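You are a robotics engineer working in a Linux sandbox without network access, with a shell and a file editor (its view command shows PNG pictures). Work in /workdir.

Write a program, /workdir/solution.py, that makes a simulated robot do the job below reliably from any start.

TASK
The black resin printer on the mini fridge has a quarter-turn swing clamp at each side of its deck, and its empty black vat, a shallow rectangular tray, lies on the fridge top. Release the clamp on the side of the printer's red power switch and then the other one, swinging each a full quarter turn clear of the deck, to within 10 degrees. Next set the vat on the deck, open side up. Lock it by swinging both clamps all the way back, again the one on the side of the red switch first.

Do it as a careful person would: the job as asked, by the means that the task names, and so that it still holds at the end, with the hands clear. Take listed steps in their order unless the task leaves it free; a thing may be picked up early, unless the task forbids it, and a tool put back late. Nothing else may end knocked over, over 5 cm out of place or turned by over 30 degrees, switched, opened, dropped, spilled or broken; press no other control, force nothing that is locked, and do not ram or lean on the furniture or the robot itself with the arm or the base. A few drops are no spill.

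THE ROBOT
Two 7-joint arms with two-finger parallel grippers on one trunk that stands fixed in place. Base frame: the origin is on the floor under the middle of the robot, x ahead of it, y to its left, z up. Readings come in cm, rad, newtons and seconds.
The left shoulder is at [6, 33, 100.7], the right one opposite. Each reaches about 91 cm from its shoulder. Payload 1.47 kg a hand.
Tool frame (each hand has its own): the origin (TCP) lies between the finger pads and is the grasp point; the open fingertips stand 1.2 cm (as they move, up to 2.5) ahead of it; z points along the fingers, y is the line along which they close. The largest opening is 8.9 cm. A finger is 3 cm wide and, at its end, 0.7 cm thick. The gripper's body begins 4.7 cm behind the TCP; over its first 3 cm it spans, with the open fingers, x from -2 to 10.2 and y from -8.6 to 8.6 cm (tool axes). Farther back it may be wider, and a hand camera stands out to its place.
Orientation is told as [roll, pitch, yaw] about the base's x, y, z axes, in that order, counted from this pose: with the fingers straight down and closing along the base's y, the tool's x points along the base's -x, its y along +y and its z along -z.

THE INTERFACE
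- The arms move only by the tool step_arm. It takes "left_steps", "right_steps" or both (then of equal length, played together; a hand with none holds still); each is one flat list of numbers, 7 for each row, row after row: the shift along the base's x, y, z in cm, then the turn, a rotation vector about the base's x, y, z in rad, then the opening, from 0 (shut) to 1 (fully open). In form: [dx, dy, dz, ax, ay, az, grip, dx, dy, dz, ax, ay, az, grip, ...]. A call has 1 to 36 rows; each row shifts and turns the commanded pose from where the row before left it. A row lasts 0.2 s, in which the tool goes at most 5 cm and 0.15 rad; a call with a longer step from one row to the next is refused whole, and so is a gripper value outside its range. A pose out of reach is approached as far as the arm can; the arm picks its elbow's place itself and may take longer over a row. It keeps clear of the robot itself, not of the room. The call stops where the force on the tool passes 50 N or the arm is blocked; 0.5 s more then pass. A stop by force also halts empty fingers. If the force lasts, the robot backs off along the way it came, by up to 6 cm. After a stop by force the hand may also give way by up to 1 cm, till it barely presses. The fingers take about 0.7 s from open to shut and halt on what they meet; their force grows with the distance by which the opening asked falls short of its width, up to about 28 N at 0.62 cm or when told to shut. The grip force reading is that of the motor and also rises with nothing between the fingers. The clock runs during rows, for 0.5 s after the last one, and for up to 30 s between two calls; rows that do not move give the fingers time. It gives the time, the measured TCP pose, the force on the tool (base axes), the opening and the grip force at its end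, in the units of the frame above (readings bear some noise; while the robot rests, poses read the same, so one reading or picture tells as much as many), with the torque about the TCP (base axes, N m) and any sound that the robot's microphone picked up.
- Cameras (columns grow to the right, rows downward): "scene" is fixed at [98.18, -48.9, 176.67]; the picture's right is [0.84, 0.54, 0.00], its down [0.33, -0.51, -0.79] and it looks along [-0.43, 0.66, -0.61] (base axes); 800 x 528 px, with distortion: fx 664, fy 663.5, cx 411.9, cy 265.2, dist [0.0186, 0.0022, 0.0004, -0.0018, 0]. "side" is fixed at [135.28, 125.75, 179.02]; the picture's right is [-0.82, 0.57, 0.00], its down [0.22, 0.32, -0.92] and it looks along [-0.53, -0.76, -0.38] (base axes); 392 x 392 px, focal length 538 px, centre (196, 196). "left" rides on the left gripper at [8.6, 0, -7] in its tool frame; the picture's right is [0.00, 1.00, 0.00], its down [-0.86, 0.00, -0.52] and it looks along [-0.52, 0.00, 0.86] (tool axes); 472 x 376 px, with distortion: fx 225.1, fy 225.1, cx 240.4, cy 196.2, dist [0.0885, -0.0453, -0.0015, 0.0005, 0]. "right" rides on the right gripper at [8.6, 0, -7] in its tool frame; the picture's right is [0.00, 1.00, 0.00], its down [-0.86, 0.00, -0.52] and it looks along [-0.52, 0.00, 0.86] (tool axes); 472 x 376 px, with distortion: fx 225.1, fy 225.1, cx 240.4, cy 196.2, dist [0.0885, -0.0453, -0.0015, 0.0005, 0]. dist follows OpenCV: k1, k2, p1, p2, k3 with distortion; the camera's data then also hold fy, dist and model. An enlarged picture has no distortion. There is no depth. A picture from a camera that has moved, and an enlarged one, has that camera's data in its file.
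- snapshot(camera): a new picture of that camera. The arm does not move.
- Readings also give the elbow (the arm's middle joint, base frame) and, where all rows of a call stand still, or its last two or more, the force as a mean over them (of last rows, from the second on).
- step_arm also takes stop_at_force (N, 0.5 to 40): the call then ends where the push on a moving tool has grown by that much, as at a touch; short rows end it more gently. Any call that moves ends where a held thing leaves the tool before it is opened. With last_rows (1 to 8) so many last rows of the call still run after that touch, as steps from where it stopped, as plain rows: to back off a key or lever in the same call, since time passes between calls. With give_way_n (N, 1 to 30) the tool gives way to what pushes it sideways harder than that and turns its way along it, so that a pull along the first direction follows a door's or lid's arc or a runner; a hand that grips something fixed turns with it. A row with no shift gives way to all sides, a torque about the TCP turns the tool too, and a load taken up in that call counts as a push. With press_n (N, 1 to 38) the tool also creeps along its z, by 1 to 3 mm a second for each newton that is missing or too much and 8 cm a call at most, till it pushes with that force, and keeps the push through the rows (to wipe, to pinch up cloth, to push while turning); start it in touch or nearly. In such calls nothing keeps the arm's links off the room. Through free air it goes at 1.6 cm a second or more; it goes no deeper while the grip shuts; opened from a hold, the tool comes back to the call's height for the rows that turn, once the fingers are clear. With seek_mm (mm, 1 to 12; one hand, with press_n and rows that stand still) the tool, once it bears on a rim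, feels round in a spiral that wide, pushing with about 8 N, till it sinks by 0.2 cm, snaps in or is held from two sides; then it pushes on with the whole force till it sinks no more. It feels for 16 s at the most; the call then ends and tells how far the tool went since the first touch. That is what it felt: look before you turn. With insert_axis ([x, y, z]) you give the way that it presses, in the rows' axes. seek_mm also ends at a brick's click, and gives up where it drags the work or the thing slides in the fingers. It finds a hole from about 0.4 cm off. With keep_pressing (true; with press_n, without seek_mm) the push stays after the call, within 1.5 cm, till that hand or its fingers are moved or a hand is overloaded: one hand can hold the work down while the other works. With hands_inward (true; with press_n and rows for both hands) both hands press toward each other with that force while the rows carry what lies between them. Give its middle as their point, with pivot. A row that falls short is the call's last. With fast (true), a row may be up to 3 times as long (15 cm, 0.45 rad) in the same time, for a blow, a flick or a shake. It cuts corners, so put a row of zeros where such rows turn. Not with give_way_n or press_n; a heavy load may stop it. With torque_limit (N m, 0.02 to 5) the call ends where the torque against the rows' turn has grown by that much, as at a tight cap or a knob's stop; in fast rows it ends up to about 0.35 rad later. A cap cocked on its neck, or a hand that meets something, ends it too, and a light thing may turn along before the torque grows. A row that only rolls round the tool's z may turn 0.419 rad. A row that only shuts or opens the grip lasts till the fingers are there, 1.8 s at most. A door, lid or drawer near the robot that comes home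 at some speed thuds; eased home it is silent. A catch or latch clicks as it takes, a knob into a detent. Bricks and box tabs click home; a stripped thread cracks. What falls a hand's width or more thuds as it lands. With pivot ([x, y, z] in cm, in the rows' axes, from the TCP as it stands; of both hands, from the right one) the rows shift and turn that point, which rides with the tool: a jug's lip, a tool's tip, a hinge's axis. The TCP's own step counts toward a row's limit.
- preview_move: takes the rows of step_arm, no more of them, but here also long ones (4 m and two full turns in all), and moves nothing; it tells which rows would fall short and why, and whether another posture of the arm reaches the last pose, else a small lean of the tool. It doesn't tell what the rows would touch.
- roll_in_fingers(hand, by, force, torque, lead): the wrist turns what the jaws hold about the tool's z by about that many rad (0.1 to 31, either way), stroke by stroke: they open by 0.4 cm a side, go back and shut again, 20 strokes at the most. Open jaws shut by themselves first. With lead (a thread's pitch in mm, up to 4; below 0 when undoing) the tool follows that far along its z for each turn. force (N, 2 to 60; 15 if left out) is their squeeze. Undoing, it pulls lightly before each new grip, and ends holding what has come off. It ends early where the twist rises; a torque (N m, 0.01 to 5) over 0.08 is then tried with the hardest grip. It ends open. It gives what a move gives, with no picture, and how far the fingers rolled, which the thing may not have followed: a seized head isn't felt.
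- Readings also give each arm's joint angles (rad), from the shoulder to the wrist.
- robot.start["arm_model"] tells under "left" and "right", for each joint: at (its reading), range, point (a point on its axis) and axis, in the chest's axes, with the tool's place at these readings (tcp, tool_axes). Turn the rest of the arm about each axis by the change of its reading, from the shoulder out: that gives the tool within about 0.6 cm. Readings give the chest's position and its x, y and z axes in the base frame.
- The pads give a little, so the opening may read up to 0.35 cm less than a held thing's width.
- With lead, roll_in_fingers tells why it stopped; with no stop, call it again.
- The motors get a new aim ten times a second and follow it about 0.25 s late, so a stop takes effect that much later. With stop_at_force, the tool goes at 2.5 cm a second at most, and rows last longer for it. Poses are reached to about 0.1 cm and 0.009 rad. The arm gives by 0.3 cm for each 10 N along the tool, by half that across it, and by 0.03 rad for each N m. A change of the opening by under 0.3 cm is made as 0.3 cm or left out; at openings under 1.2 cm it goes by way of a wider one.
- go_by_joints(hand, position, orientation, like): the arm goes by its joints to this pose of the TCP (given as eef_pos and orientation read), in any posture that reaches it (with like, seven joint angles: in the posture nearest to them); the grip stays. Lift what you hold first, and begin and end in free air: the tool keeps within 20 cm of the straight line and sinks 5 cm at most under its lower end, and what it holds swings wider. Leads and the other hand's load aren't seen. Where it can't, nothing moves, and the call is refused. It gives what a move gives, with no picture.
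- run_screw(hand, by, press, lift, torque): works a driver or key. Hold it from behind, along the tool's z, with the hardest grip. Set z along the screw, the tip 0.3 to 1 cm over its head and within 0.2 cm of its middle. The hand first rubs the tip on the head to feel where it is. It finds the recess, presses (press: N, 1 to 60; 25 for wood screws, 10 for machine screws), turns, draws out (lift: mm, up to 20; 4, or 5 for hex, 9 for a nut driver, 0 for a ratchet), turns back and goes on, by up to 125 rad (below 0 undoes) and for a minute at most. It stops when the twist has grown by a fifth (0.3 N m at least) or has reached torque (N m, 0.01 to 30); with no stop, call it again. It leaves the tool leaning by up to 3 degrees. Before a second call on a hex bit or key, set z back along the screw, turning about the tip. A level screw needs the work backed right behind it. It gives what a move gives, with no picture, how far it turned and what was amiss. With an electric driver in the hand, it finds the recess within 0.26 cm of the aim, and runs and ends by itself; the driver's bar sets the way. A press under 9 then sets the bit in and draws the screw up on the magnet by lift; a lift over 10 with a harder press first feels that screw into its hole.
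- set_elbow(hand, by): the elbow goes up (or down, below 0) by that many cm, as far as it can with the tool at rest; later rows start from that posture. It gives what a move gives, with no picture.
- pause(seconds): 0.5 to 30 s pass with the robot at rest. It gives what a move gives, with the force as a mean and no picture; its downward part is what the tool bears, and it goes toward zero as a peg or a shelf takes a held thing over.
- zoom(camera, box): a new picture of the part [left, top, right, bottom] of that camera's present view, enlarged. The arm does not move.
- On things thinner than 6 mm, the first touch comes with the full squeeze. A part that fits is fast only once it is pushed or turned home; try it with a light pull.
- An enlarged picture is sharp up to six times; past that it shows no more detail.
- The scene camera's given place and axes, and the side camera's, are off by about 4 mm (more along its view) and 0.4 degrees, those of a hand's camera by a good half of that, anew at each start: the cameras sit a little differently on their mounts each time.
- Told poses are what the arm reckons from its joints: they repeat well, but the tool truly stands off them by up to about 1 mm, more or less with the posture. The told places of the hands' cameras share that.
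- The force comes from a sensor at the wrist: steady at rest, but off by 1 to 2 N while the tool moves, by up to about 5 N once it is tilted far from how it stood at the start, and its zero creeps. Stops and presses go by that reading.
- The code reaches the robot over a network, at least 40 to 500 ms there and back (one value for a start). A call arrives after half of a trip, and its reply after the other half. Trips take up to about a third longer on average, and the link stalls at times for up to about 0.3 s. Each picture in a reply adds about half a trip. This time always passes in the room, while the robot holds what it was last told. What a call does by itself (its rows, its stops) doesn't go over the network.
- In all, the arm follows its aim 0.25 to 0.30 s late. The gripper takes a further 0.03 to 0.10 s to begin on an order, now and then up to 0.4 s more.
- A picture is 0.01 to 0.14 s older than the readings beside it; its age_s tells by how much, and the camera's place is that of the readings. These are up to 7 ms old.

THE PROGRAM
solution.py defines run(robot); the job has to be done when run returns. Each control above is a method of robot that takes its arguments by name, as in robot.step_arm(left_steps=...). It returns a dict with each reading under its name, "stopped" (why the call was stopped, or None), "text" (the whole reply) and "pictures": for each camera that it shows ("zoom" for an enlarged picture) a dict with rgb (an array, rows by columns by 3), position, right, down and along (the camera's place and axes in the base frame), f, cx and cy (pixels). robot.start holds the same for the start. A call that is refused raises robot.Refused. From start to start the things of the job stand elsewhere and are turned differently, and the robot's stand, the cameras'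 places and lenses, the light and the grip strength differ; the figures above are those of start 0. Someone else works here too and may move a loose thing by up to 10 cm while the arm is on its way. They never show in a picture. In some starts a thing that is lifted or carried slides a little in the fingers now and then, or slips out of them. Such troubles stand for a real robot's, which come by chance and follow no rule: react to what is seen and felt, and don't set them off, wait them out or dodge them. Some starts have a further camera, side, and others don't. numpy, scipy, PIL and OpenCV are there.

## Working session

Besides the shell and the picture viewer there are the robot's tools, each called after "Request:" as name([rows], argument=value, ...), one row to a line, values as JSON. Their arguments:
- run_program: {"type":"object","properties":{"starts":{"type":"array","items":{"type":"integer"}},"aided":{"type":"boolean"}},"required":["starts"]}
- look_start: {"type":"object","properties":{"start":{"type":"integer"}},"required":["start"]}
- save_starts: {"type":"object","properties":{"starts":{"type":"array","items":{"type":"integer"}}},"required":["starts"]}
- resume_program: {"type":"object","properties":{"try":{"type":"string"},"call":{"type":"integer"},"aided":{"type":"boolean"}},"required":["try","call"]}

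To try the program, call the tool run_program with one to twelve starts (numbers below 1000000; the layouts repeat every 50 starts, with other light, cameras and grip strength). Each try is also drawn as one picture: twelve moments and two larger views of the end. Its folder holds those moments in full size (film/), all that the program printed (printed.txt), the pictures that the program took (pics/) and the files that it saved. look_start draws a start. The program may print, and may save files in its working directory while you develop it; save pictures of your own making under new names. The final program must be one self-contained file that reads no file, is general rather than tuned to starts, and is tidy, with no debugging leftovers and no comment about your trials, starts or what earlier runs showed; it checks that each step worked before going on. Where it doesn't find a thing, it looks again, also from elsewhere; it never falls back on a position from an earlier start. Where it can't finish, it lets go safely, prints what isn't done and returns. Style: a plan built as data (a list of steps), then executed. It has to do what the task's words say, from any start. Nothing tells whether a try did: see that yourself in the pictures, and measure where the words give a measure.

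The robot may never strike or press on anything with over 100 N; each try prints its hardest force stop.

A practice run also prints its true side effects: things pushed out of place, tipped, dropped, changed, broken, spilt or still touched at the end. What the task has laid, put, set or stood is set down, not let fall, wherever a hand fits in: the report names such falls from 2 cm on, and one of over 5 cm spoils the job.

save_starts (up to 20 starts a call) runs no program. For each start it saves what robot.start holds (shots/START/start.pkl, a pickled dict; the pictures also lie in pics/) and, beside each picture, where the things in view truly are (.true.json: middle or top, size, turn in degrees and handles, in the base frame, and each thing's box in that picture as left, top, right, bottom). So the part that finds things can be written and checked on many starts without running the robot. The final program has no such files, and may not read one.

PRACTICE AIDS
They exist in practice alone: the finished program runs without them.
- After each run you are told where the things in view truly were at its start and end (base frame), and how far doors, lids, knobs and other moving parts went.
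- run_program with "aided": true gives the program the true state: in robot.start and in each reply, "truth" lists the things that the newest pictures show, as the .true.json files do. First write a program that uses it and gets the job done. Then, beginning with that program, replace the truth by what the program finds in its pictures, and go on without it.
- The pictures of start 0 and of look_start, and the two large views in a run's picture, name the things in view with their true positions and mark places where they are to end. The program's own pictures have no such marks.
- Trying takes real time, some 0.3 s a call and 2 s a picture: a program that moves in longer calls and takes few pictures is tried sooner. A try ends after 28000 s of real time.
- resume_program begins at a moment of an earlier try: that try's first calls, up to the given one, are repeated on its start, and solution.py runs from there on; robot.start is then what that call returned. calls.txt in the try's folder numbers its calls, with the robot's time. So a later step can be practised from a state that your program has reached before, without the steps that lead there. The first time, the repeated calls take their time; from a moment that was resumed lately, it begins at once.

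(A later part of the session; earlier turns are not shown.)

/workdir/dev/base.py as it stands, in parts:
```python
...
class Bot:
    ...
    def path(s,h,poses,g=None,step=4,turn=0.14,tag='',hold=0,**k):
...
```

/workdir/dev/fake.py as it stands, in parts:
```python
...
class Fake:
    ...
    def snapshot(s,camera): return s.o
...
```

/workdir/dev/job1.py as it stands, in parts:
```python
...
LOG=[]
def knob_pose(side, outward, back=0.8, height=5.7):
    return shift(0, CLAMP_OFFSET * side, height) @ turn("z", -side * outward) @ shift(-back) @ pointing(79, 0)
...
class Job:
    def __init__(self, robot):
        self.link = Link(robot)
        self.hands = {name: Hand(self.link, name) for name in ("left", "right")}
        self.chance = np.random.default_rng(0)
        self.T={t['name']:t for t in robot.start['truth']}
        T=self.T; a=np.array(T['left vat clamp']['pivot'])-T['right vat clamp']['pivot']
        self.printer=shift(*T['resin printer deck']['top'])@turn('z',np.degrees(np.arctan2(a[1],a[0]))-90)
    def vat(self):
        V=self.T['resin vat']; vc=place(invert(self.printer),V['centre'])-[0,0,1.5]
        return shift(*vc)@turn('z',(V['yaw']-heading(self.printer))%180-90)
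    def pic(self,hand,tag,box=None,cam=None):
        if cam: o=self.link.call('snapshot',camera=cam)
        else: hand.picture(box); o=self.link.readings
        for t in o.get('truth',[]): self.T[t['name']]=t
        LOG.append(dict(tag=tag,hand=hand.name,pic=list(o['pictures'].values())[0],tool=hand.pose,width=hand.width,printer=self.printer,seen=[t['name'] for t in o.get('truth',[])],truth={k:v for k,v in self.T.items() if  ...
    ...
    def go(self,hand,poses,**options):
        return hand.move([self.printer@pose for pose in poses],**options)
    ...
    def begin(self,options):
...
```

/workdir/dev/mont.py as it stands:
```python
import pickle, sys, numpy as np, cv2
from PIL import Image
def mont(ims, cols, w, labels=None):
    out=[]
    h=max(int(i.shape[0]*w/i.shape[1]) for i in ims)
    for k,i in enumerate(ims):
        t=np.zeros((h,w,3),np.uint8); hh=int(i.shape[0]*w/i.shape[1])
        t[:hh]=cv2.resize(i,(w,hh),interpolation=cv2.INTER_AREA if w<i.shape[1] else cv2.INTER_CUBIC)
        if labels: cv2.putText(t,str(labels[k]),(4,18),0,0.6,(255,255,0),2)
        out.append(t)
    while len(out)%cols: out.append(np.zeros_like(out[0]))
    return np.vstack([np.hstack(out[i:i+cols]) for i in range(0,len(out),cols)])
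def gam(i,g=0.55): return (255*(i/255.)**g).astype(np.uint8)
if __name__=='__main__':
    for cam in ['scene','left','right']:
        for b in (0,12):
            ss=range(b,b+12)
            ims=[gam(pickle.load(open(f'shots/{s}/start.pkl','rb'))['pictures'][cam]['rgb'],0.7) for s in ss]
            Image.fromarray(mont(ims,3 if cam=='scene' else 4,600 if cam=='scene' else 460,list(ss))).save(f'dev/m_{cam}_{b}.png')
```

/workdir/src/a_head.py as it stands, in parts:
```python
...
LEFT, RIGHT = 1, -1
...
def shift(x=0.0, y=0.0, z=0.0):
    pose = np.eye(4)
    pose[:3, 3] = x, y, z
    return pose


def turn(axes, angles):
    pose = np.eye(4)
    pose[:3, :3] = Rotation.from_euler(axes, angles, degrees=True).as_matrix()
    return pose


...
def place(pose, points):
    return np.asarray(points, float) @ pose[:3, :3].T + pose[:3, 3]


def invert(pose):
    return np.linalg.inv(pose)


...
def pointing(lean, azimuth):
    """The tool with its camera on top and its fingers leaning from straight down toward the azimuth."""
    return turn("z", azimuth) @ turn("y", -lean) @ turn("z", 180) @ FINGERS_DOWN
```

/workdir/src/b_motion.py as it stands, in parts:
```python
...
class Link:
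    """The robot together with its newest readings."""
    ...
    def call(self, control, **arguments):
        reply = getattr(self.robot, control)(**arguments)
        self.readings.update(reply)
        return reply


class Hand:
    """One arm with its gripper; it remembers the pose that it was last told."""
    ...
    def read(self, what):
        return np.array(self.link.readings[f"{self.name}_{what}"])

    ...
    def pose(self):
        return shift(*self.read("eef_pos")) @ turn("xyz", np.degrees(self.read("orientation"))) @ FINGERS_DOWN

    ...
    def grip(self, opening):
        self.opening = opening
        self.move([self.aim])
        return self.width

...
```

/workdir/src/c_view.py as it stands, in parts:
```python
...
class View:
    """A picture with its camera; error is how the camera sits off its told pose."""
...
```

Request:
run_program(starts=[28,7], aided=true)

```text
start 28: the program ran to its end; ended at 288 s after 182 calls; force stops 0; side effects: none; picture: runs/012_start28/film.png
truly, at the start (base frame, cm): left vat clamp middle [78.3, 8.6, 110.8], turned to 0.0 degrees (shut 0.0, open 90.0); right vat clamp middle [78.9, -10.2, 110.8], turned to 0.0 degrees (shut 0.0, open 90.0); resin vat middle [59.1, -7.2, 91.5], turned 108.0 degrees; resin printer deck top [78.6, -0.8, 106.6], turned -88.0 degrees
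truly, at the end (base frame, cm): left vat clamp middle [78.3, 8.6, 110.8], turned to 3.2 degrees (shut 0.0, open 90.0); right vat clamp middle [78.9, -10.2, 110.8], turned to -0.0 degrees (shut 0.0, open 90.0); resin vat middle [78.7, -0.9, 108.1], turned 92.0 degrees; resin printer deck top [78.6, -0.8, 106.6], turned -88.0 degrees; resin printer print key middle [69.5, -6.1, 101.0], slid to -0.0 (shut 0.0, open 0.3); resin printer home key middle [69.5, -6.1, 97.5], slid to -0.0 (shut 0.0, open 0.3); resin printer build plate middle [80.4, -0.7, 127.0], slid to 0.2 (shut 0.0, open 17.6); resin printer tank clean key middle [69.5, -6.1, 94.0], slid to -0.0 (shut 0.0, open 0.3); resin printer power switch middle [69.1, 4.9, 94.1], turned to -12.0 degrees (shut -12.0, open 12.0); resin printer middle [80.8, -0.7, 111.2], turned -88.0 degrees; resin printer plate knob middle [78.8, -0.8, 131.5], turned to 0.0 degrees (shut 0.0, open 120.0); tree figure middle [71.1, -39.0, 118.6], turned -72.0 degrees; resin printer cord middle [91.9, 14.1, 91.8]; spider figure middle [60.1, -41.4, 116.2], turned -89.0 degrees; wolf figure middle [71.9, -33.0, 140.7], turned -118.0 degrees; spider figure middle [71.1, -39.0, 93.8], turned -80.0 degrees
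truly, parts that move: left vat clamp turns from 0 (shut) to 90 (open) degrees: 0 at the start, 0 to 90 on the way, 3.2 at the end; right vat clamp turns from 0 (shut) to 90 (open) degrees: 0 at the start, 0 to 90 on the way, -0 at the end; resin printer plate knob turns from 0 (shut) to 120 (open) degrees: 0 at the start, 0 to 0 on the way, 0 at the end; resin printer build plate slides from 0 (shut) to 176 (open) mm: 0.9 at the start, 0.9 to 2 on the way, 2 at the end; resin printer power switch turns from -12 (shut) to 12 (open) degrees: -12 at the start, -12 to -12 on the way, -12 at the end; resin printer print key slides from 0 (shut) to 3 (open) mm: -0 at the start, -0 to -0 on the way, -0 at the end; resin printer home key slides from 0 (shut) to 3 (open) mm: -0 at the start, -0 to -0 on the way, -0 at the end; resin printer tank clean key slides from 0 (shut) to 3 (open) mm: -0 at the start, -0 to -0 on the way, -0 at the end
 0.0 
 end l 65 e [0.01, -0.02, 0.1] F [2.9, -2.2, 2.2] Mz -0.02 w 1.37 cl 56.2 0.0 
 done l 68 e [-0.02, -0.01, 0.0] F [0.2, -0.3, -0.4] Mz -0.08 w 3.6 cl 90.0 0.0 
   off 0.27 cost 7.0 6.0
swing -1 90.0 left -32 7
 at l 87 e [-0.03, 0.06, 0.02] F [-0.2, -0.2, 0.1] Mz -0.08 w 3.6 cl 90.0 0.0 
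 end l 92 e [-0.04, -0.01, 0.0] F [-2.3, -1.7, 0.1] Mz -0.12 w 1.37 cl 90.0 0.0 
 end l 103 e [-0.03, -0.0, 0.05] F [-2.5, -1.2, 0.0] Mz -0.06 w 1.37 cl 90.0 38.3 
 end l 115 e [0.08, 0.01, 0.02] F [2.0, -3.9, 0.5] Mz -0.37 w 1.31 cl 90.0 75.7 
 done l 118 e [-0.0, 0.05, -0.01] F [-0.3, -0.4, 0.0] Mz -0.05 w 3.6 cl 90.0 90.0 
   off 0.42 cost 0.8 0.5
psi 8
 down 143 p [-24.83, -7.27, -13.05] F [0.1, -0.1, -0.1] w 3.56 vat [-19.7, -5.8, -15.1] 16 0 
 grip 144 p [-24.83, -7.26, -13.04] F [0.0, 0.0, 0.0] w 0.79 vat [-19.7, -5.8, -15.1] 16 0 
 lift 147 p [-24.74, -7.27, -10.01] F [-0.0, -0.2, -2.7] w 0.79 vat [-19.7, -5.8, -12.2] 16 0 
 front 150 p [-23.83, -0.01, 4.9] F [-0.1, -0.2, -2.6] w 0.79 vat [-18.2, -0.0, 3.9] 0 12 
 mid 153 p [-13.38, 0.04, 4.85] F [0.2, -0.0, -2.6] w 0.79 vat [-7.7, 0.0, 3.7] -1 12 
 in 158 p [-6.1, 0.0, 4.87] F [0.1, -0.2, -2.4] w 0.79 vat [-0.4, 0.0, 3.7] -1 12 
 touch 161 p [-6.09, 0.02, 3.91] F [0.6, -0.0, -1.2] w 0.79 vat [-0.4, 0.0, 3.7] -1 12 stopped in row 10 (left hand): the force on the tool changed by as muc
 low 162 p [-5.84, 0.03, 3.87] F [0.5, -0.5, 2.7] w 0.79 vat [-0.3, 0.0, 2.3] -1 8 
 open 168 p [-5.79, 0.03, 3.76] F [0.1, -0.3, 0.1] w 2.39 vat [-0.1, 0.1, 1.5] 0 0 
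 away 171 p [-16.4, -0.05, 7.59] F [0.2, 0.1, -0.2] w 2.39 vat [-0.1, 0.1, 1.5] 0 0 
 seated 190 p [-17.82, 3.25, 9.46] F [-0.1, -0.2, 0.1] w 8.87 vat [-0.1, 0.1, 1.5] 0 0 
swing 1 0.0 left 62 5
 at l 205 e [-0.02, -0.01, 0.01] F [0.2, -0.4, -0.1] Mz -0.08 w 3.64 cl 90.0 90.0 
 end l 211 e [-0.08, 0.03, 0.0] F [0.3, 0.3, 0.9] Mz -0.06 w 1.37 cl 90.0 90.0 
 end l 223 e [0.03, 0.02, 0.05] F [1.2, -0.3, 0.1] Mz -0.18 w 1.37 cl 34.1 90.0 
 done l 226 e [-0.04, -0.02, 0.04] F [-0.0, -0.3, -0.1] Mz -0.07 w 3.64 cl 4.6 90.0 
   off 0.32 cost 7.7 6.1
swing -1 0.0 left 7 -32
 at l 254 e [-0.01, 0.02, 0.0] F [-0.0, -0.3, -0.1] Mz -0.06 w 3.64 cl 4.6 90.0 
 end l 259 e [0.0, 0.02, 0.03] F [-0.0, -0.7, 2.8] Mz -0.09 w 1.31 cl 4.6 90.0 
 end l 271 e [-0.01, 0.0, 0.04] F [-0.1, -0.7, 0.0] Mz -0.04 w 1.31 cl 4.2 58.0 
 end l 282 e [0.04, -0.03, 0.05] F [1.1, -2.1, 2.6] Mz 0.03 w 1.37 cl 3.8 23.5 
 done l 285 e [0.01, 0.01, -0.1] F [-0.0, -0.3, -0.1] Mz -0.06 w 3.64 cl 3.2 -0.0

start 7: the program ran to its end; ended at 305 s after 199 calls; force stops 0; side effects: none; picture: runs/012_start7/film.png
truly, at the start (base frame, cm): left vat clamp middle [68.3, 1.4, 110.8], turned to 0.0 degrees (shut 0.0, open 90.0); right vat clamp middle [79.9, -13.4, 110.8], turned to 0.0 degrees (shut 0.0, open 90.0); resin vat middle [57.0, -11.9, 91.5], turned -48.0 degrees; resin printer deck top [74.1, -6.0, 106.6], turned -52.0 degrees
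truly, at the end (base frame, cm): left vat clamp middle [68.2, 1.4, 110.8], turned to 12.8 degrees (shut 0.0, open 90.0); right vat clamp middle [79.9, -13.4, 110.8], turned to 8.0 degrees (shut 0.0, open 90.0); resin vat middle [74.2, -6.0, 108.1], turned -52.0 degrees; resin printer deck top [74.1, -6.0, 106.6], turned -52.0 degrees; resin printer print key middle [69.9, -15.7, 101.0], slid to -0.0 (shut 0.0, open 0.3); resin printer home key middle [69.9, -15.7, 97.5], slid to -0.0 (shut 0.0, open 0.3); resin printer build plate middle [75.5, -4.9, 127.0], slid to 0.2 (shut 0.0, open 17.6); resin printer tank clean key middle [69.9, -15.7, 94.0], slid to -0.0 (shut 0.0, open 0.3); resin printer power switch middle [63.0, -7.1, 94.1], turned to -12.0 degrees (shut -12.0, open 12.0); resin printer middle [75.8, -4.6, 111.2], turned -52.0 degrees; resin printer plate knob middle [74.3, -5.9, 131.5], turned to 0.0 degrees (shut 0.0, open 120.0); tree figure middle [90.8, -41.2, 118.6], turned -35.0 degrees; resin printer cord middle [75.9, 13.9, 91.8]; spider figure middle [83.4, -49.6, 116.2], turned -52.0 degrees; resin printer plug middle [72.8, 15.9, 91.5], turned -152.0 degrees; wolf figure middle [87.8, -35.9, 140.7], turned -82.0 degrees
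truly, parts that move: left vat clamp turns from 0 (shut) to 90 (open) degrees: 0 at the start, 0 to 90 on the way, 12.8 at the end; right vat clamp turns from 0 (shut) to 90 (open) degrees: 0 at the start, 0 to 90 on the way, 8 at the end; resin printer power switch turns from -12 (shut) to 12 (open) degrees: -12 at the start, -12 to -12 on the way, -12 at the end; resin printer build plate slides from 0 (shut) to 176 (open) mm: 0.9 at the start, 0.9 to 2 on the way, 2 at the end; resin printer plate knob turns from 0 (shut) to 120 (open) degrees: 0 at the start, 0 to 0 on the way, 0 at the end; resin printer print key slides from 0 (shut) to 3 (open) mm: -0 at the start, -0 to -0 on the way, -0 at the end; resin printer home key slides from 0 (shut) to 3 (open) mm: -0 at the start, -0 to -0 on the way, -0 at the end; resin printer tank clean key slides from 0 (shut) to 3 (open) mm: -0 at the start, -0 to -0 on the way, -0 at the end
e [0.01, 0.11, -0.02] F [-0.9, -2.7, 2.3] Mz 0.31 w 1.37 cl 0.0 0.0 
 end l 60 e [0.12, -0.01, 0.04] F [1.1, -0.7, -0.4] Mz 0.32 w 1.37 cl 56.1 0.0 
 done l 63 e [-0.03, -0.05, 0.03] F [-0.9, -2.4, -0.9] Mz 0.29 w 3.61 cl 89.9 0.0 
swing -1 90.0 right -32 7
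 at r 98 e [0.01, -0.03, -0.02] F [2.7, -0.3, -3.0] Mz -0.18 w 3.61 cl 89.9 0.0 
 end r 103 e [-0.02, -0.05, 0.01] F [0.5, 0.5, -1.3] Mz 0.11 w 1.37 cl 89.9 0.0 
 end r 114 e [-0.04, -0.02, 0.06] F [1.1, 0.4, -1.6] Mz 0.08 w 1.37 cl 89.9 38.4 
 end r 125 e [0.07, -0.01, 0.04] F [3.6, 0.3, -1.6] Mz -0.01 w 1.33 cl 89.9 76.9 
 done r 128 e [0.02, -0.01, 0.01] F [1.3, -0.5, -1.5] Mz 0.09 w 3.61 cl 89.9 90.0 
psi 4
 down 165 p [-22.37, 5.83, -12.99] F [-1.8, -0.1, 0.5] w 3.61 vat [-17.0, 6.1, -15.1] 3 0 
 grip 167 p [-22.38, 5.82, -12.98] F [-1.9, -0.4, 0.2] w 0.8 vat [-17.1, 6.1, -15.1] 3 0 
 lift 169 p [-22.33, 5.82, -10.0] F [-1.6, -0.2, -2.4] w 0.8 vat [-17.0, 6.1, -12.1] 3 0 
 front 172 p [-23.87, 0.05, 4.91] F [-1.4, -0.3, -2.6] w 0.8 vat [-18.3, 0.0, 3.9] 0 12 
 mid 175 p [-13.35, 0.05, 4.82] F [-1.5, -0.1, -2.2] w 0.8 vat [-7.7, -0.0, 3.9] 0 12 
 in 179 p [-6.07, 0.0, 4.84] F [-1.5, -0.1, -2.1] w 0.8 vat [-0.5, 0.0, 3.9] -1 12 
 touch 182 p [-6.07, 0.08, 3.58] F [-1.4, -0.2, -1.6] w 0.8 vat [-0.5, 0.0, 3.9] -1 12 stopped in row 12 (left hand): the force on the tool changed by as muc
 low 184 p [-5.56, -0.03, 3.64] F [-2.0, 0.1, -1.9] w 0.8 vat [-0.1, -0.0, 1.9] -1 4 
 open 189 p [-5.56, -0.03, 3.64] F [-1.6, -0.0, 0.3] w 2.36 vat [-0.1, -0.1, 1.5] -1 0 
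 away 193 p [-16.31, -0.0, 7.58] F [-1.3, -0.4, 0.2] w 2.36 vat [-0.1, -0.1, 1.5] -1 0 
 seated 212 p [-17.72, 3.19, 9.44] F [3.2, -5.1, -2.7] w 8.89 vat [-0.1, -0.1, 1.5] -1 0 
swing 1 0.0 left 62 5
 at l 226 e [0.02, -0.04, 0.04] F [-0.8, -2.3, -1.1] Mz 0.29 w 3.61 cl 89.9 90.0 
 end l 232 e [0.05, 0.04, -0.02] F [5.7, -1.8, -2.7] Mz 0.61 w 1.37 cl 89.9 90.0 
 end l 244 e [0.17, 0.05, -0.01] F [5.6, -0.2, -2.6] Mz 0.54 w 1.37 cl 34.2 90.0 
 done l 248 e [-0.04, -0.04, 0.03] F [3.1, -4.9, -2.6] Mz 0.7 w 3.65 cl 10.5 90.0 
swing -1 0.0 right 7 -32
 at r 272 e [0.01, 0.01, 0.07] F [1.5, -0.5, -1.3] Mz 0.1 w 3.61 cl 10.5 90.0 
 end r 277 e [0.02, -0.08, 0.06] F [1.7, -1.7, -2.9] Mz -0.13 w 1.33 cl 10.5 90.0 
 end r 288 e [-0.02, -0.06, 0.01] F [2.4, -0.9, -3.0] Mz -0.1 w 1.33 cl 11.7 58.6 
 end r 299 e [0.09, -0.12, 0.03] F [4.6, -2.9, -2.1] Mz -0.05 w 1.37 cl 12.3 23.7 
 done r 302 e [0.08, 0.01, 0.04] F [2.9, -0.7, -3.0] Mz -0.14 w 3.65 cl 12.8 8.0
```

```bash
cd /workdir; cat > dev/lg.py <<'E'
import pickle,sys; sys.path.insert(0,'/workdir/dev')
from mont import *
def log(r): return pickle.load(open(f'/workdir/runs/{r}/log.pkl','rb'))
def sheet(E,cols=4,w=470,g=0.5,f='/workdir/dev/a.png'):
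    Image.fromarray(mont([gam(e['pic']['rgb'],g) for e in E],cols,w,['%s %s %s'%(e['tag'],e['truth']['left vat clamp']['now'],e['truth']['right vat clamp']['now']) for e in E])).save(f)
E
python3 - <<'E'
import sys; sys.path.insert(0,'dev')
from lg import *
a=log('012_start7'); b=log('012_start28')
print([e['tag'] for e in a])
sheet(a[-9:]+b[-4:-3]+b[-2:],4,470)
E
```

```text
['deck', 'deckz', 'deck', 'deckz', 'deck', 'deckz', 'knob1', 'knob1', 'knob1', 'knob-1', 'knob-1', 'knob-1', 'knob-1', 'vat', 'vatz', 'vat', 'vatz', 'above', 'held', 'heldz', 'held', 'held', 'heldz', 'held', 'held', 'scene', 'held', 'set', 'seated', 'seated', 'knob1', 'knob1', 'knob1', 'knob-1', 'knob-1', 'knob-1', 'knob-1']
```

View /workdir/dev/a.png

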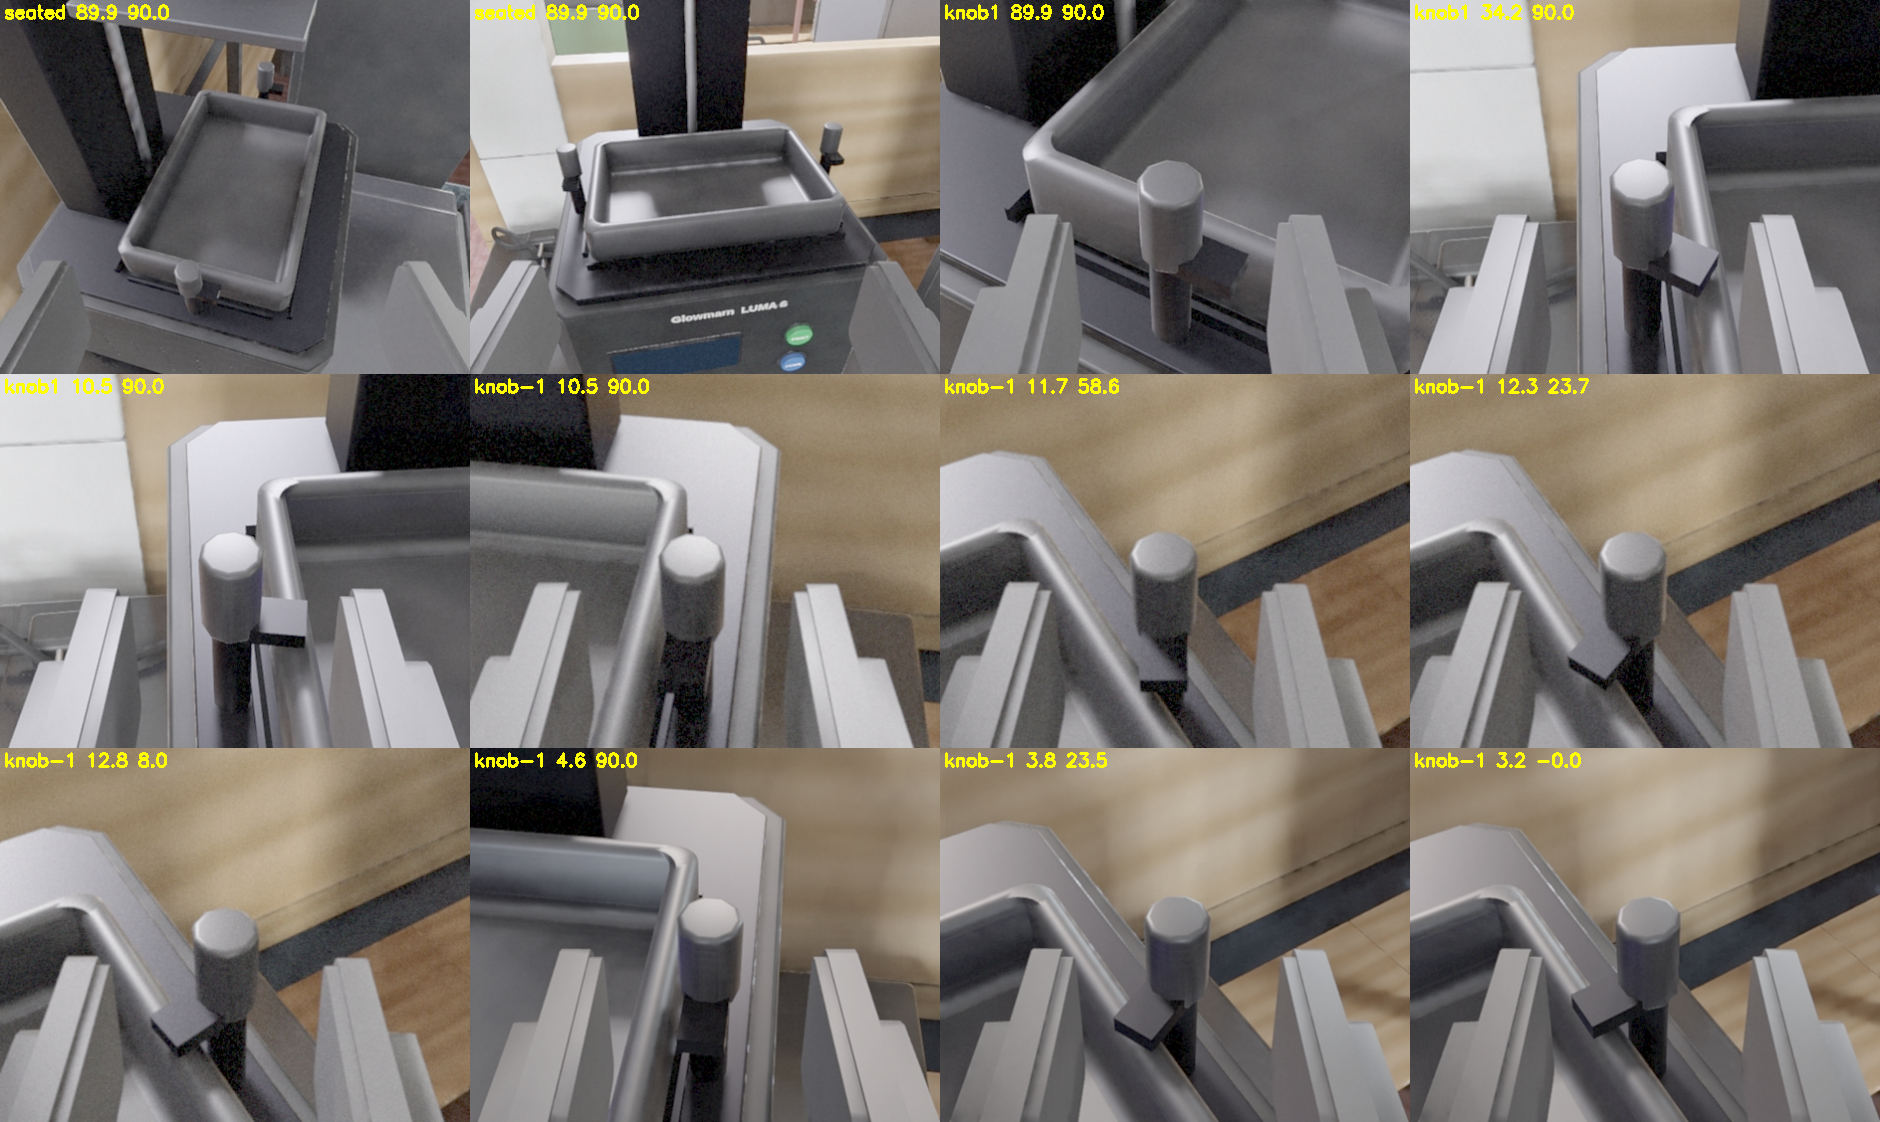

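```bash
cd /workdir; grep -n "zoom" runs/012_start7/calls.txt | tr '\n' ';'; cat > dev/x1.py <<'E'
def run(robot):
    job=Job(robot); hand=job.hands['left']; side=LEFT
    def note(tag):
        o=job.link.readings
        for t in o.get('truth',[]): job.T[t['name']]=t
        R=job.printer[:3,:3]; F=hand.read('wrist_force'); M=hand.read('ft_torque')+np.cross(hand.pose[:3,3]-place(job.printer,[0,9.6,5.7]),F)/100
        return '%s %.1f F%s Mz %.2f g%.0f'%(tag,job.T['left vat clamp']['now'],np.round(F@R,1).tolist(),M[2],hand.read('grasp_force'))
    hand.opening=3.6
    for k in range(4):
        job.go(hand,[knob_pose(side,a) for a in np.linspace(5,62,8)][(7 if k==0 else 0):],stride=1.5); print(note('open'))
        hand.grip(0); print(note('grip'))
        for a in ((5,) if k==0 else np.linspace(62,5,7)[1:] if k==1 else (43,5)):
            A=np.degrees(np.arctan2(*(invert(job.printer)@hand.aim)[1::-1,2]))
            job.go(hand,[knob_pose(side,x) for x in np.linspace(-A,a,int(abs(A+a)/5)+2)[1:]],settle=1); print(note('  a%.0f'%a))
        hand.grip(3.6); print(note('opened'))
E
python3 - <<'E'
s=open('dev/job1.py').read()
s=s.replace('''self.T={t['name']:t for t in robot.start['truth']}
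''','''self.T={t['name']:t for t in robot.start['truth']}
        if 'right vat clamp' not in self.T or 'resin printer deck' not in self.T or 'left vat clamp' not in self.T:
            for cam in('scene','side'): self.T.update({t['name']:t for t in robot.snapshot(camera=cam)['truth']})
            self.T.update({t['name']:t for t in robot.snapshot(camera='left')['truth']})
''').replace('''        self.link = Link(robot)
''','''        self.link = Link(robot)
        if robot.start['clock']>0:
            print(list(robot.start))
            self.link.call('pause',seconds=0.5); self.link.readings['pictures']={c:robot.snapshot(camera=c)['pictures'][c] for c in('left','right')}
''')
open('dev/job1.py','w').write(s)
E
cat src/a_head.py src/b_motion.py src/c_view.py dev/job1.py dev/x1.py > solution.py; sed -n 140,160p runs/012_start7/calls.txt | tr '\n' ';'
```

```text
11:11 15.0 s zoom;17:17 21.2 s zoom;28:28 35.5 s zoom;31:31 39.8 s zoom;37:37 50.9 s zoom;43:43 63.6 s zoom;64:64 96.8 s zoom;70:70 106.4 s zoom;76:76 117.8 s zoom;82:82 128.9 s zoom;98:98 151.4 s zoom;105:105 158.3 s zoom;113:113 167.7 s zoom;118:118 172.9 s zoom;137:137 202.3 s zoom;144:144 212.2 s zoom;153:153 224.9 s zoom;159:159 235.2 s zoom;165:165 248.7 s zoom;180:180 270.9 s zoom;186:186 280.1 s zoom;192:192 291.2 s zoom;198:198 302.4 s zoom;140 208.0 s go_by_joints;141 209.3 s go_by_joints;142 210.6 s go_by_joints;143 212.1 s go_by_joints;144 212.2 s zoom;145 214.2 s go_by_joints;146 215.5 s go_by_joints;147 216.9 s go_by_joints;148 218.2 s go_by_joints;149 220.1 s go_by_joints;150 221.5 s go_by_joints;151 222.7 s go_by_joints;152 224.8 s step_arm;153 224.9 s zoom;154 226.7 s step_arm;155 228.3 s step_arm;156 232.2 s step_arm;157 233.6 s step_arm;158 235.1 s step_arm;159 235.2 s zoom;160 239.3 s step_arm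;
```

```bash
cd /workdir; python3 - <<'E'
s=open('dev/job1.py').read()
a=s.index("        self.link = Link(robot)\n"); b=s.index("        T=self.T; a=")
s=s[:a]+'''        self.link = Link(robot)
        self.T={}
        if RESUME is not None:
            import json,glob
            st=pickle.load(open(f'/workdir/shots/{RESUME}/start.pkl','rb')); self.link.readings=st
            self.T={t['name']:t for t in json.load(open(glob.glob(f'/workdir/shots/{RESUME}/pics/*.true.json')[0]))['things']}
        self.hands = {name: Hand(self.link, name) for name in ("left", "right")}
        if RESUME is not None:
            self.link.call('pause',seconds=0.5)
            for h in self.hands.values(): h.aim=h.pose; h.opening=min(h.width,8.9)
        self.chance = np.random.default_rng(0)
        self.T.update({t['name']:t for t in robot.start['truth']})
'''+s[b:]
s=s.replace("LOG=[]\n","LOG=[]; RESUME=None\n")
open('dev/job1.py','w').write(s)
E
(cat src/a_head.py src/b_motion.py src/c_view.py dev/job1.py dev/x1.py; echo RESUME=7) > solution.py
```

```text
(no output)
```

Request:
resume_program(try="012_start7", call=153, aided=true)

```text
start 7: the program ran to its end; ended at 271 s after 24 calls; force stops 0; side effects: none; picture: runs/013_start7/film.png
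truly, at the start (base frame, cm): left vat clamp middle [68.3, 1.4, 110.8], turned to 0.0 degrees (shut 0.0, open 90.0); right vat clamp middle [79.9, -13.4, 110.8], turned to 0.0 degrees (shut 0.0, open 90.0); resin vat middle [57.0, -11.9, 91.5], turned -48.0 degrees; resin printer deck top [74.1, -6.0, 106.6], turned -52.0 degrees
truly, at the end (base frame, cm): left vat clamp middle [68.2, 1.4, 110.8], turned to 6.0 degrees (shut 0.0, open 90.0); right vat clamp middle [79.9, -13.6, 110.8], turned to 90.0 degrees (shut 0.0, open 90.0); resin vat middle [74.2, -6.0, 108.1], turned -52.0 degrees; resin printer deck top [74.1, -6.0, 106.6], turned -52.0 degrees; resin printer middle [75.8, -4.6, 111.2], turned -52.0 degrees; resin printer build plate middle [75.5, -4.9, 127.0], slid to 0.2 (shut 0.0, open 17.6); resin printer print key middle [69.9, -15.7, 101.0], slid to -0.0 (shut 0.0, open 0.3); resin printer power switch middle [63.0, -7.1, 94.1], turned to -12.0 degrees (shut -12.0, open 12.0); resin printer plate knob middle [74.2, -5.9, 131.5], turned to 0.0 degrees (shut 0.0, open 120.0); resin printer home key middle [69.9, -15.7, 97.5], slid to -0.0 (shut 0.0, open 0.3); resin printer tank clean key middle [69.9, -15.7, 94.0], slid to -0.0 (shut 0.0, open 0.3); resin printer cord middle [75.9, 13.9, 91.8]; resin printer plug middle [72.8, 15.9, 91.5], turned -152.0 degrees
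truly, parts that move: left vat clamp turns from 0 (shut) to 90 (open) degrees: 0 at the start, 0 to 90 on the way, 6 at the end; right vat clamp turns from 0 (shut) to 90 (open) degrees: 0 at the start, 0 to 90 on the way, 90 at the end; resin printer power switch turns from -12 (shut) to 12 (open) degrees: -12 at the start, -12 to -12 on the way, -12 at the end; resin printer build plate slides from 0 (shut) to 176 (open) mm: 0.9 at the start, 0.9 to 2 on the way, 2 at the end; resin printer plate knob turns from 0 (shut) to 120 (open) degrees: 0 at the start, 0 to 0 on the way, 0 at the end; resin printer print key slides from 0 (shut) to 3 (open) mm: -0 at the start, -0 to -0 on the way, -0 at the end; resin printer home key slides from 0 (shut) to 3 (open) mm: -0 at the start, -0 to -0 on the way, -0 at the end; resin printer tank clean key slides from 0 (shut) to 3 (open) mm: -0 at the start, -0 to -0 on the way, -0 at the end
open 89.9 F[-1.0, -2.4, -1.0] Mz 0.34 g0
grip 89.9 F[1.8, -2.4, -0.4] Mz 0.30 g28
  a5 34.4 F[6.9, -4.7, -3.0] Mz 0.63 g27
opened 34.3 F[3.5, -4.8, -2.7] Mz 0.71 g0
open 34.3 F[-0.7, -2.5, -0.9] Mz 0.31 g0
grip 34.4 F[1.0, -0.7, -0.6] Mz 0.30 g28
  a52 33.9 F[2.7, -3.0, -1.3] Mz 0.25 g28
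  a43 25.2 F[4.0, -3.7, -1.2] Mz 0.25 g27
  a34 15.8 F[4.5, -3.8, -1.8] Mz 0.31 g27
  a24 9.1 F[5.7, -3.6, -1.9] Mz 0.24 g28
  a14 8.4 F[6.1, -4.0, -2.1] Mz 0.37 g28
  a5 8.3 F[6.3, -4.1, -2.7] Mz 0.56 g28
opened 10.5 F[3.2, -5.1, -2.6] Mz 0.75 g0
open 10.5 F[-0.8, -2.4, -0.8] Mz 0.29 g0
grip 10.6 F[1.0, -1.0, -0.7] Mz 0.24 g28
  a43 9.2 F[3.9, -3.4, -1.0] Mz 0.21 g28
  a5 8.4 F[5.0, -2.4, -2.6] Mz 0.60 g27
opened 10.5 F[3.3, -4.8, -2.5] Mz 0.71 g0
open 10.5 F[-0.7, -2.5, -0.8] Mz 0.31 g0
grip 10.7 F[-0.4, 0.2, -0.2] Mz 0.23 g28
  a43 9.0 F[2.3, -4.8, -0.9] Mz 0.18 g28
  a5 6.0 F[5.8, -6.5, -2.5] Mz 0.56 g28
opened 6.0 F[3.2, -4.8, -2.5] Mz 0.70 g0
```

```bash
cd /workdir; sed -i 's/for k in range(4):/for k in range(2):/' dev/x1.py; (cat src/a_head.py src/b_motion.py src/c_view.py dev/job1.py dev/x1.py; echo RESUME=7) > solution.py
```

```text
(no output)
```

Request:
resume_program(try="012_start7", call=43, aided=true)

```text
start 7: the program ran to its end; ended at 88 s after 14 calls; force stops 0; side effects: none; picture: runs/014_start7/film.png
truly, at the start (base frame, cm): left vat clamp middle [68.3, 1.4, 110.8], turned to 0.0 degrees (shut 0.0, open 90.0); right vat clamp middle [79.9, -13.4, 110.8], turned to 0.0 degrees (shut 0.0, open 90.0); resin vat middle [57.0, -11.9, 91.5], turned -48.0 degrees; resin printer deck top [74.1, -6.0, 106.6], turned -52.0 degrees
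truly, at the end (base frame, cm): left vat clamp middle [68.3, 1.4, 110.8], turned to 0.0 degrees (shut 0.0, open 90.0); right vat clamp middle [79.9, -13.4, 110.8], turned to 0.0 degrees (shut 0.0, open 90.0); resin vat middle [57.0, -11.9, 91.5], turned -48.0 degrees; resin printer deck top [74.1, -6.0, 106.6], turned -52.0 degrees; resin printer middle [75.8, -4.6, 111.2], turned -52.0 degrees; resin printer build plate middle [75.5, -4.9, 127.0], slid to 0.14 (shut 0.0, open 17.6); resin printer print key middle [69.9, -15.7, 101.0], slid to -0.0 (shut 0.0, open 0.3); resin printer power switch middle [63.0, -7.1, 94.1], turned to -12.0 degrees (shut -12.0, open 12.0); resin printer plate knob middle [74.3, -5.9, 131.5], turned to 0.0 degrees (shut 0.0, open 120.0); resin printer home key middle [69.9, -15.7, 97.5], slid to -0.0 (shut 0.0, open 0.3); resin printer tank clean key middle [69.9, -15.7, 94.0], slid to -0.0 (shut 0.0, open 0.3); resin printer cord middle [75.9, 13.9, 91.8]; resin printer plug middle [72.8, 15.9, 91.5], turned -153.0 degrees
truly, parts that move: left vat clamp turns from 0 (shut) to 90 (open) degrees: 0 at the start, 0 to 90 on the way, 0 at the end; right vat clamp turns from 0 (shut) to 90 (open) degrees: 0 at the start, 0 to 0 on the way, 0 at the end; resin printer power switch turns from -12 (shut) to 12 (open) degrees: -12 at the start, -12 to -12 on the way, -12 at the end; resin printer build plate slides from 0 (shut) to 176 (open) mm: 0.9 at the start, 0.9 to 1.4 on the way, 1.4 at the end; resin printer plate knob turns from 0 (shut) to 120 (open) degrees: 0 at the start, 0 to 0 on the way, 0 at the end; resin printer print key slides from 0 (shut) to 3 (open) mm: -0 at the start, -0 to -0 on the way, -0 at the end; resin printer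 home key slides from 0 (shut) to 3 (open) mm: -0 at the start, -0 to -0 on the way, -0 at the end; resin printer tank clean key slides from 0 (shut) to 3 (open) mm: -0 at the start, -0 to -0 on the way, -0 at the end
open 89.9 F[-1.0, -2.2, -0.8] Mz 0.30 g0
grip 90.0 F[0.4, -1.5, -0.8] Mz 0.34 g28
  a5 32.3 F[3.7, -3.1, -2.7] Mz 0.71 g28
opened 32.3 F[2.9, -4.7, -2.7] Mz 0.68 g0
open 32.3 F[-0.9, -2.6, -0.9] Mz 0.33 g0
grip 33.1 F[0.5, -1.7, -0.7] Mz 0.33 g28
  a52 24.2 F[1.2, -1.7, -0.6] Mz 0.32 g28
  a43 15.2 F[1.7, -2.2, -1.2] Mz 0.35 g28
  a34 11.8 F[2.4, -3.4, -1.5] Mz 0.36 g28
  a24 5.7 F[2.0, -2.2, -2.1] Mz 0.37 g28
  a14 -0.0 F[3.0, -1.6, -2.4] Mz 0.29 g28
  a5 -0.0 F[5.4, -4.0, -2.6] Mz 0.50 g28
opened 0.0 F[3.2, -4.8, -2.7] Mz 0.72 g0
```

```bash
cd /workdir; cat > dev/x2.py <<'E'
def run(robot):
    job=Job(robot); hand=job.hands['left']
    job.go(hand,[knob_pose(LEFT,5,17,8)]); hand.grip(8.9)
    def zoom(tag,p,half):
        v=View(job.link.readings['pictures']['left']) if 0 else None
        cam=hand.pose@hand.mount; l=place(invert(cam),place(job.printer,p)); c=np.array([240.4,196.2])+225.1*l[:2]/l[2]
        job.pic(hand,tag,[c[0]-half,c[1]-half*.8,c[0]+half,c[1]+half*.8])
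    try:
      for tgt,azs in(((0,8.5,3.1),(0,-10)),((0,8.6,3.1),(-90,-75))):
        opts=[]
        for az in azs:
          for d in(26,30):
            for roll in(0,60,-60,90,-90,180):
                cam=shift(*tgt)@turn('z',az)@turn('y',90)@turn('z',-90+roll)@shift(z=-d)
                opts.append((hand,[cam@invert(hand.mount)],(az,d,roll)))
        print(job.begin(opts)[1])
        zoom('gap',tgt,39); zoom('foot',(-3,8,0.5),60)
    finally: pickle.dump(LOG,open('log.pkl','wb'))
E
(cat src/a_head.py src/b_motion.py src/c_view.py dev/job1.py dev/x2.py; echo RESUME=7) > solution.py
```

```text
(no output)
```

Request:
resume_program(try="012_start7", call=165, aided=true)

```text
start 7: the program ran to its end; ended at 279 s after 26 calls; force stops 0; side effects: none; picture: runs/015_start7/film.png
truly, at the start (base frame, cm): left vat clamp middle [68.3, 1.4, 110.8], turned to 0.0 degrees (shut 0.0, open 90.0); right vat clamp middle [79.9, -13.4, 110.8], turned to 0.0 degrees (shut 0.0, open 90.0); resin vat middle [57.0, -11.9, 91.5], turned -48.0 degrees; resin printer deck top [74.1, -6.0, 106.6], turned -52.0 degrees
truly, at the end (base frame, cm): left vat clamp middle [68.2, 1.4, 110.8], turned to 10.5 degrees (shut 0.0, open 90.0); right vat clamp middle [79.9, -13.6, 110.8], turned to 90.0 degrees (shut 0.0, open 90.0); resin vat middle [74.2, -6.1, 108.1], turned -52.0 degrees; resin printer deck top [74.1, -6.0, 106.6], turned -52.0 degrees; resin printer plug middle [72.8, 15.9, 91.5], turned -152.0 degrees; resin printer cord middle [75.9, 13.9, 91.8]; resin printer power switch middle [63.0, -7.1, 94.1], turned to -12.0 degrees (shut -12.0, open 12.0); resin printer middle [75.8, -4.6, 111.2], turned -52.0 degrees; resin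 printer print key middle [69.9, -15.7, 101.0], slid to -0.0 (shut 0.0, open 0.3); resin printer home key middle [69.9, -15.7, 97.5], slid to -0.0 (shut 0.0, open 0.3); resin printer build plate middle [75.5, -4.9, 127.0], slid to 0.17 (shut 0.0, open 17.6); resin printer tank clean key middle [69.9, -15.7, 94.0], slid to -0.0 (shut 0.0, open 0.3); resin printer plate knob middle [74.3, -5.9, 131.5], turned to 0.0 degrees (shut 0.0, open 120.0)
truly, parts that move: left vat clamp turns from 0 (shut) to 90 (open) degrees: 0 at the start, 0 to 90 on the way, 10.5 at the end; right vat clamp turns from 0 (shut) to 90 (open) degrees: 0 at the start, 0 to 90 on the way, 90 at the end; resin printer build plate slides from 0 (shut) to 176 (open) mm: 1.5 at the start, 1.5 to 1.7 on the way, 1.7 at the end; resin printer power switch turns from -12 (shut) to 12 (open) degrees: -12 at the start, -12 to -12 on the way, -12 at the end; resin printer print key slides from 0 (shut) to 3 (open) mm: -0 at the start, -0 to -0 on the way, -0 at the end; resin printer plate knob turns from 0 (shut) to 120 (open) degrees: 0 at the start, 0 to 0 on the way, 0 at the end; resin printer home key slides from 0 (shut) to 3 (open) mm: -0 at the start, -0 to -0 on the way, -0 at the end; resin printer tank clean key slides from 0 (shut) to 3 (open) mm: -0 at the start, -0 to -0 on the way, -0 at the end
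(0, 26, 60)
(-90, 26, 0)
```

```bash
cd /workdir; python3 - <<'E'
import sys; sys.path.insert(0,'dev')
from lg import *
sheet(log('015_start7'),2,900,0.5)
E
```

```text
(no output)
```

View /workdir/dev/a.png

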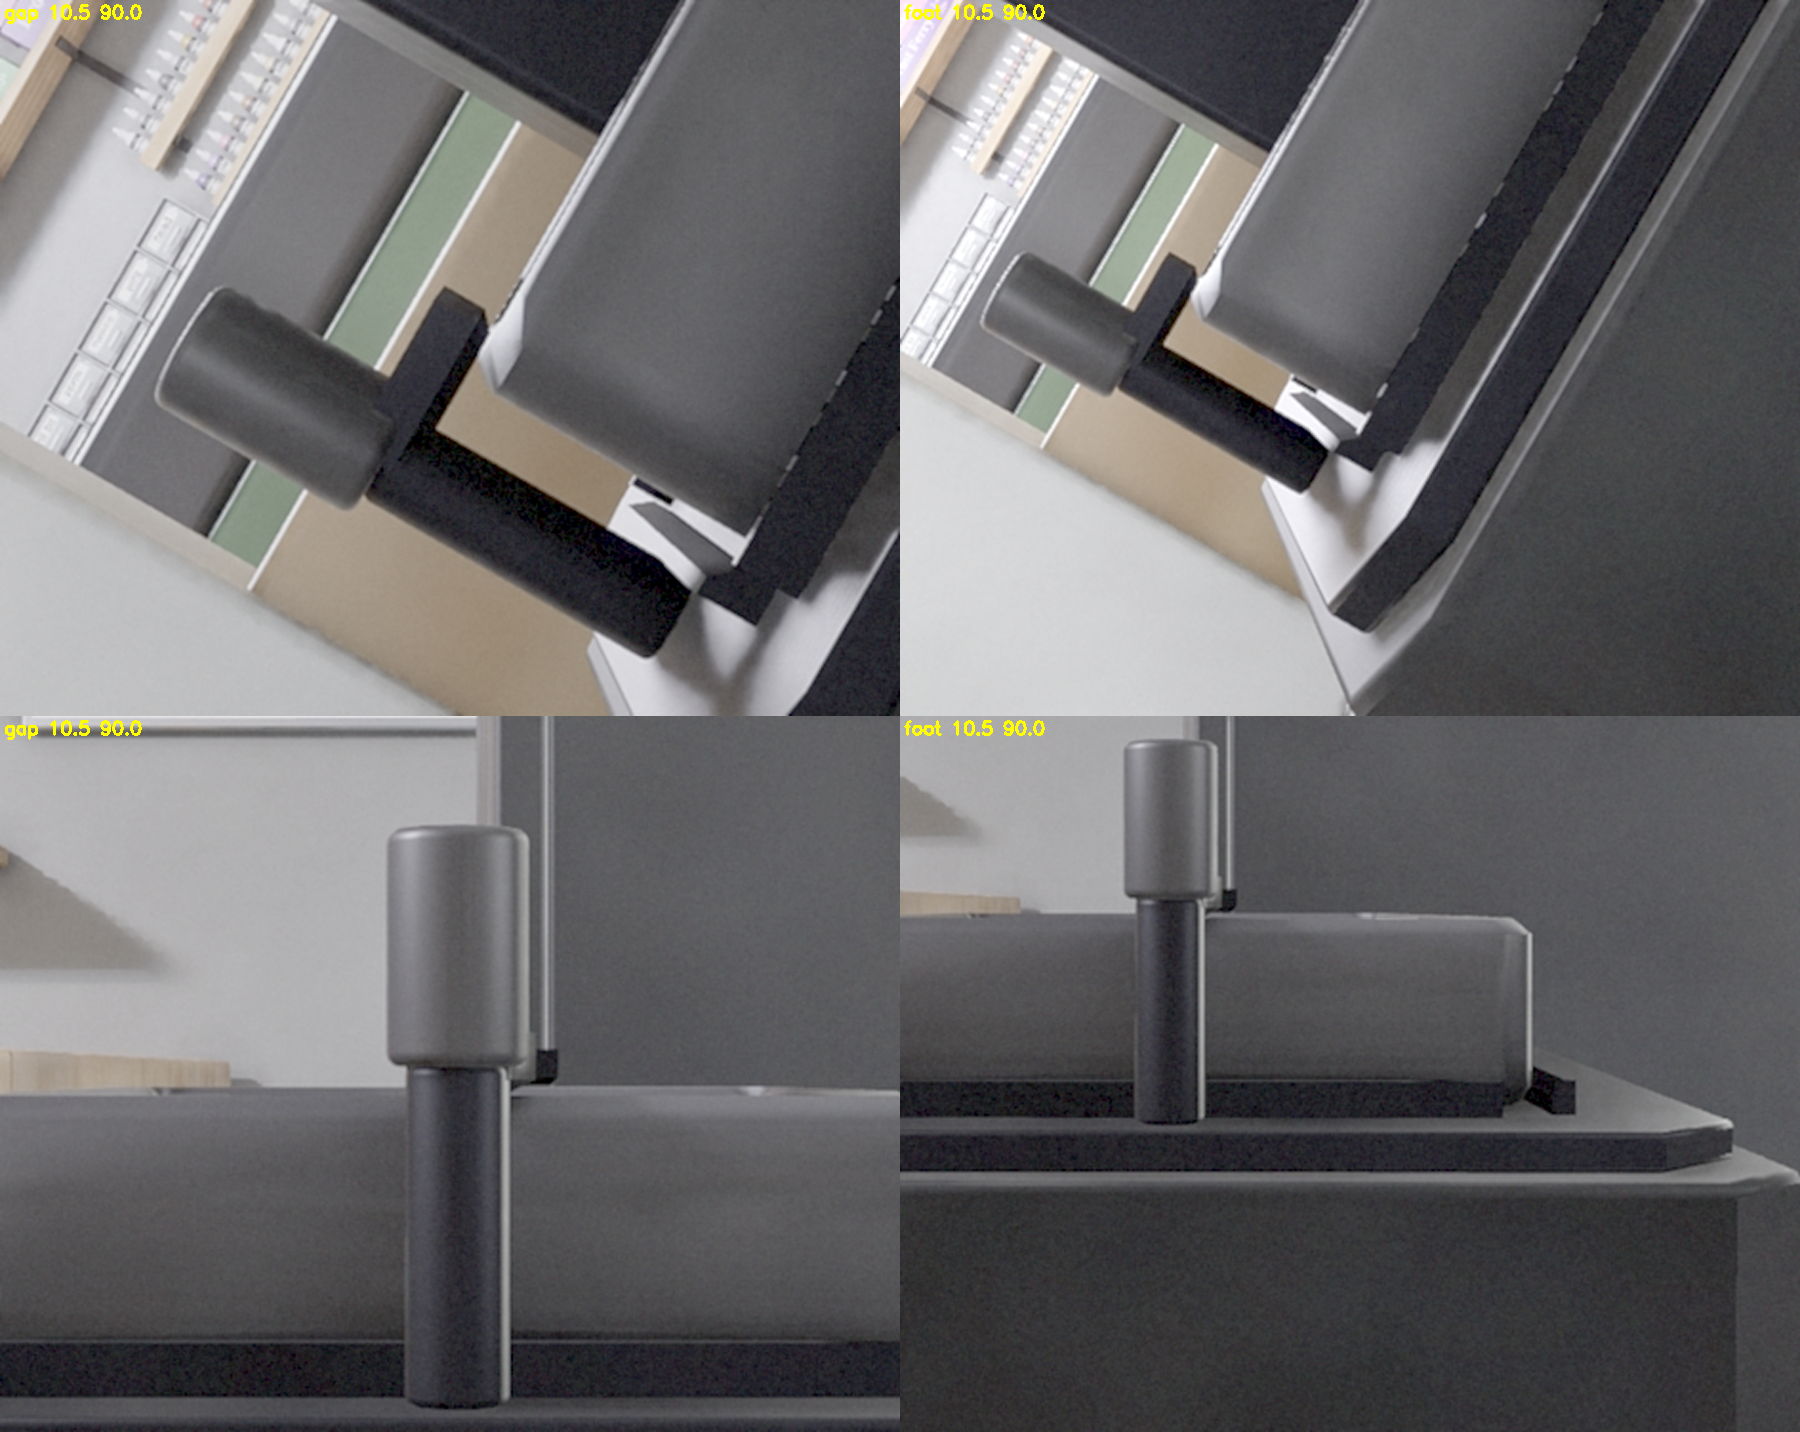

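```bash
cd /workdir; cat > dev/x3.py <<'E'
def run(robot):
    job=Job(robot); hand=job.hands['left']; side=LEFT
    def note():
        o=job.link.readings
        for t in o.get('truth',[]): job.T[t['name']]=t
        R=job.printer[:3,:3]; F=hand.read('wrist_force'); tip=place(invert(job.printer)@hand.pose,[-1.5,0,2.45])
        print('u %.2f z %.2f'%(tip[0],tip[2]),job.T['left vat clamp']['now'],np.round((F-F0)@R,1).tolist(),[l for l in o['text'].split('\n') if 'sound' in l.lower() or 'click' in l.lower()] or '',o['stopped'] or '')
    def tip(u,z): return shift(u,8.0,z)@pointing(75,-5)@shift(1.5,0,-2.45)
    job.go(hand,[tip(-4,4.5)]); hand.grip(0); job.go(hand,[tip(-3,3.8)],settle=3); F0=hand.read('wrist_force')
    job.go(hand,[tip(-3,2.6)],stride=0.1,stop_at_force=2); note()
    z=place(invert(job.printer)@hand.pose,[-1.5,0,2.45])[2]+0.12
    job.go(hand,[tip(-3,z)]); note()
    job.pic(hand,'push',[160,150,320,278])
    for u in np.arange(-1.8,0.01,0.1):
        job.go(hand,[tip(u,z)]); note()
        if np.linalg.norm(hand.read('wrist_force')-F0)>17: break
    job.pic(hand,'push',[160,150,320,278])
    job.go(hand,[tip(-2,z)]); note(); job.link.call('pause',seconds=5); note()
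    pickle.dump(LOG,open('log.pkl','wb'))
E
(cat src/a_head.py src/b_motion.py src/c_view.py dev/job1.py dev/x3.py; echo RESUME=7) > solution.py
```

```text
(no output)
```

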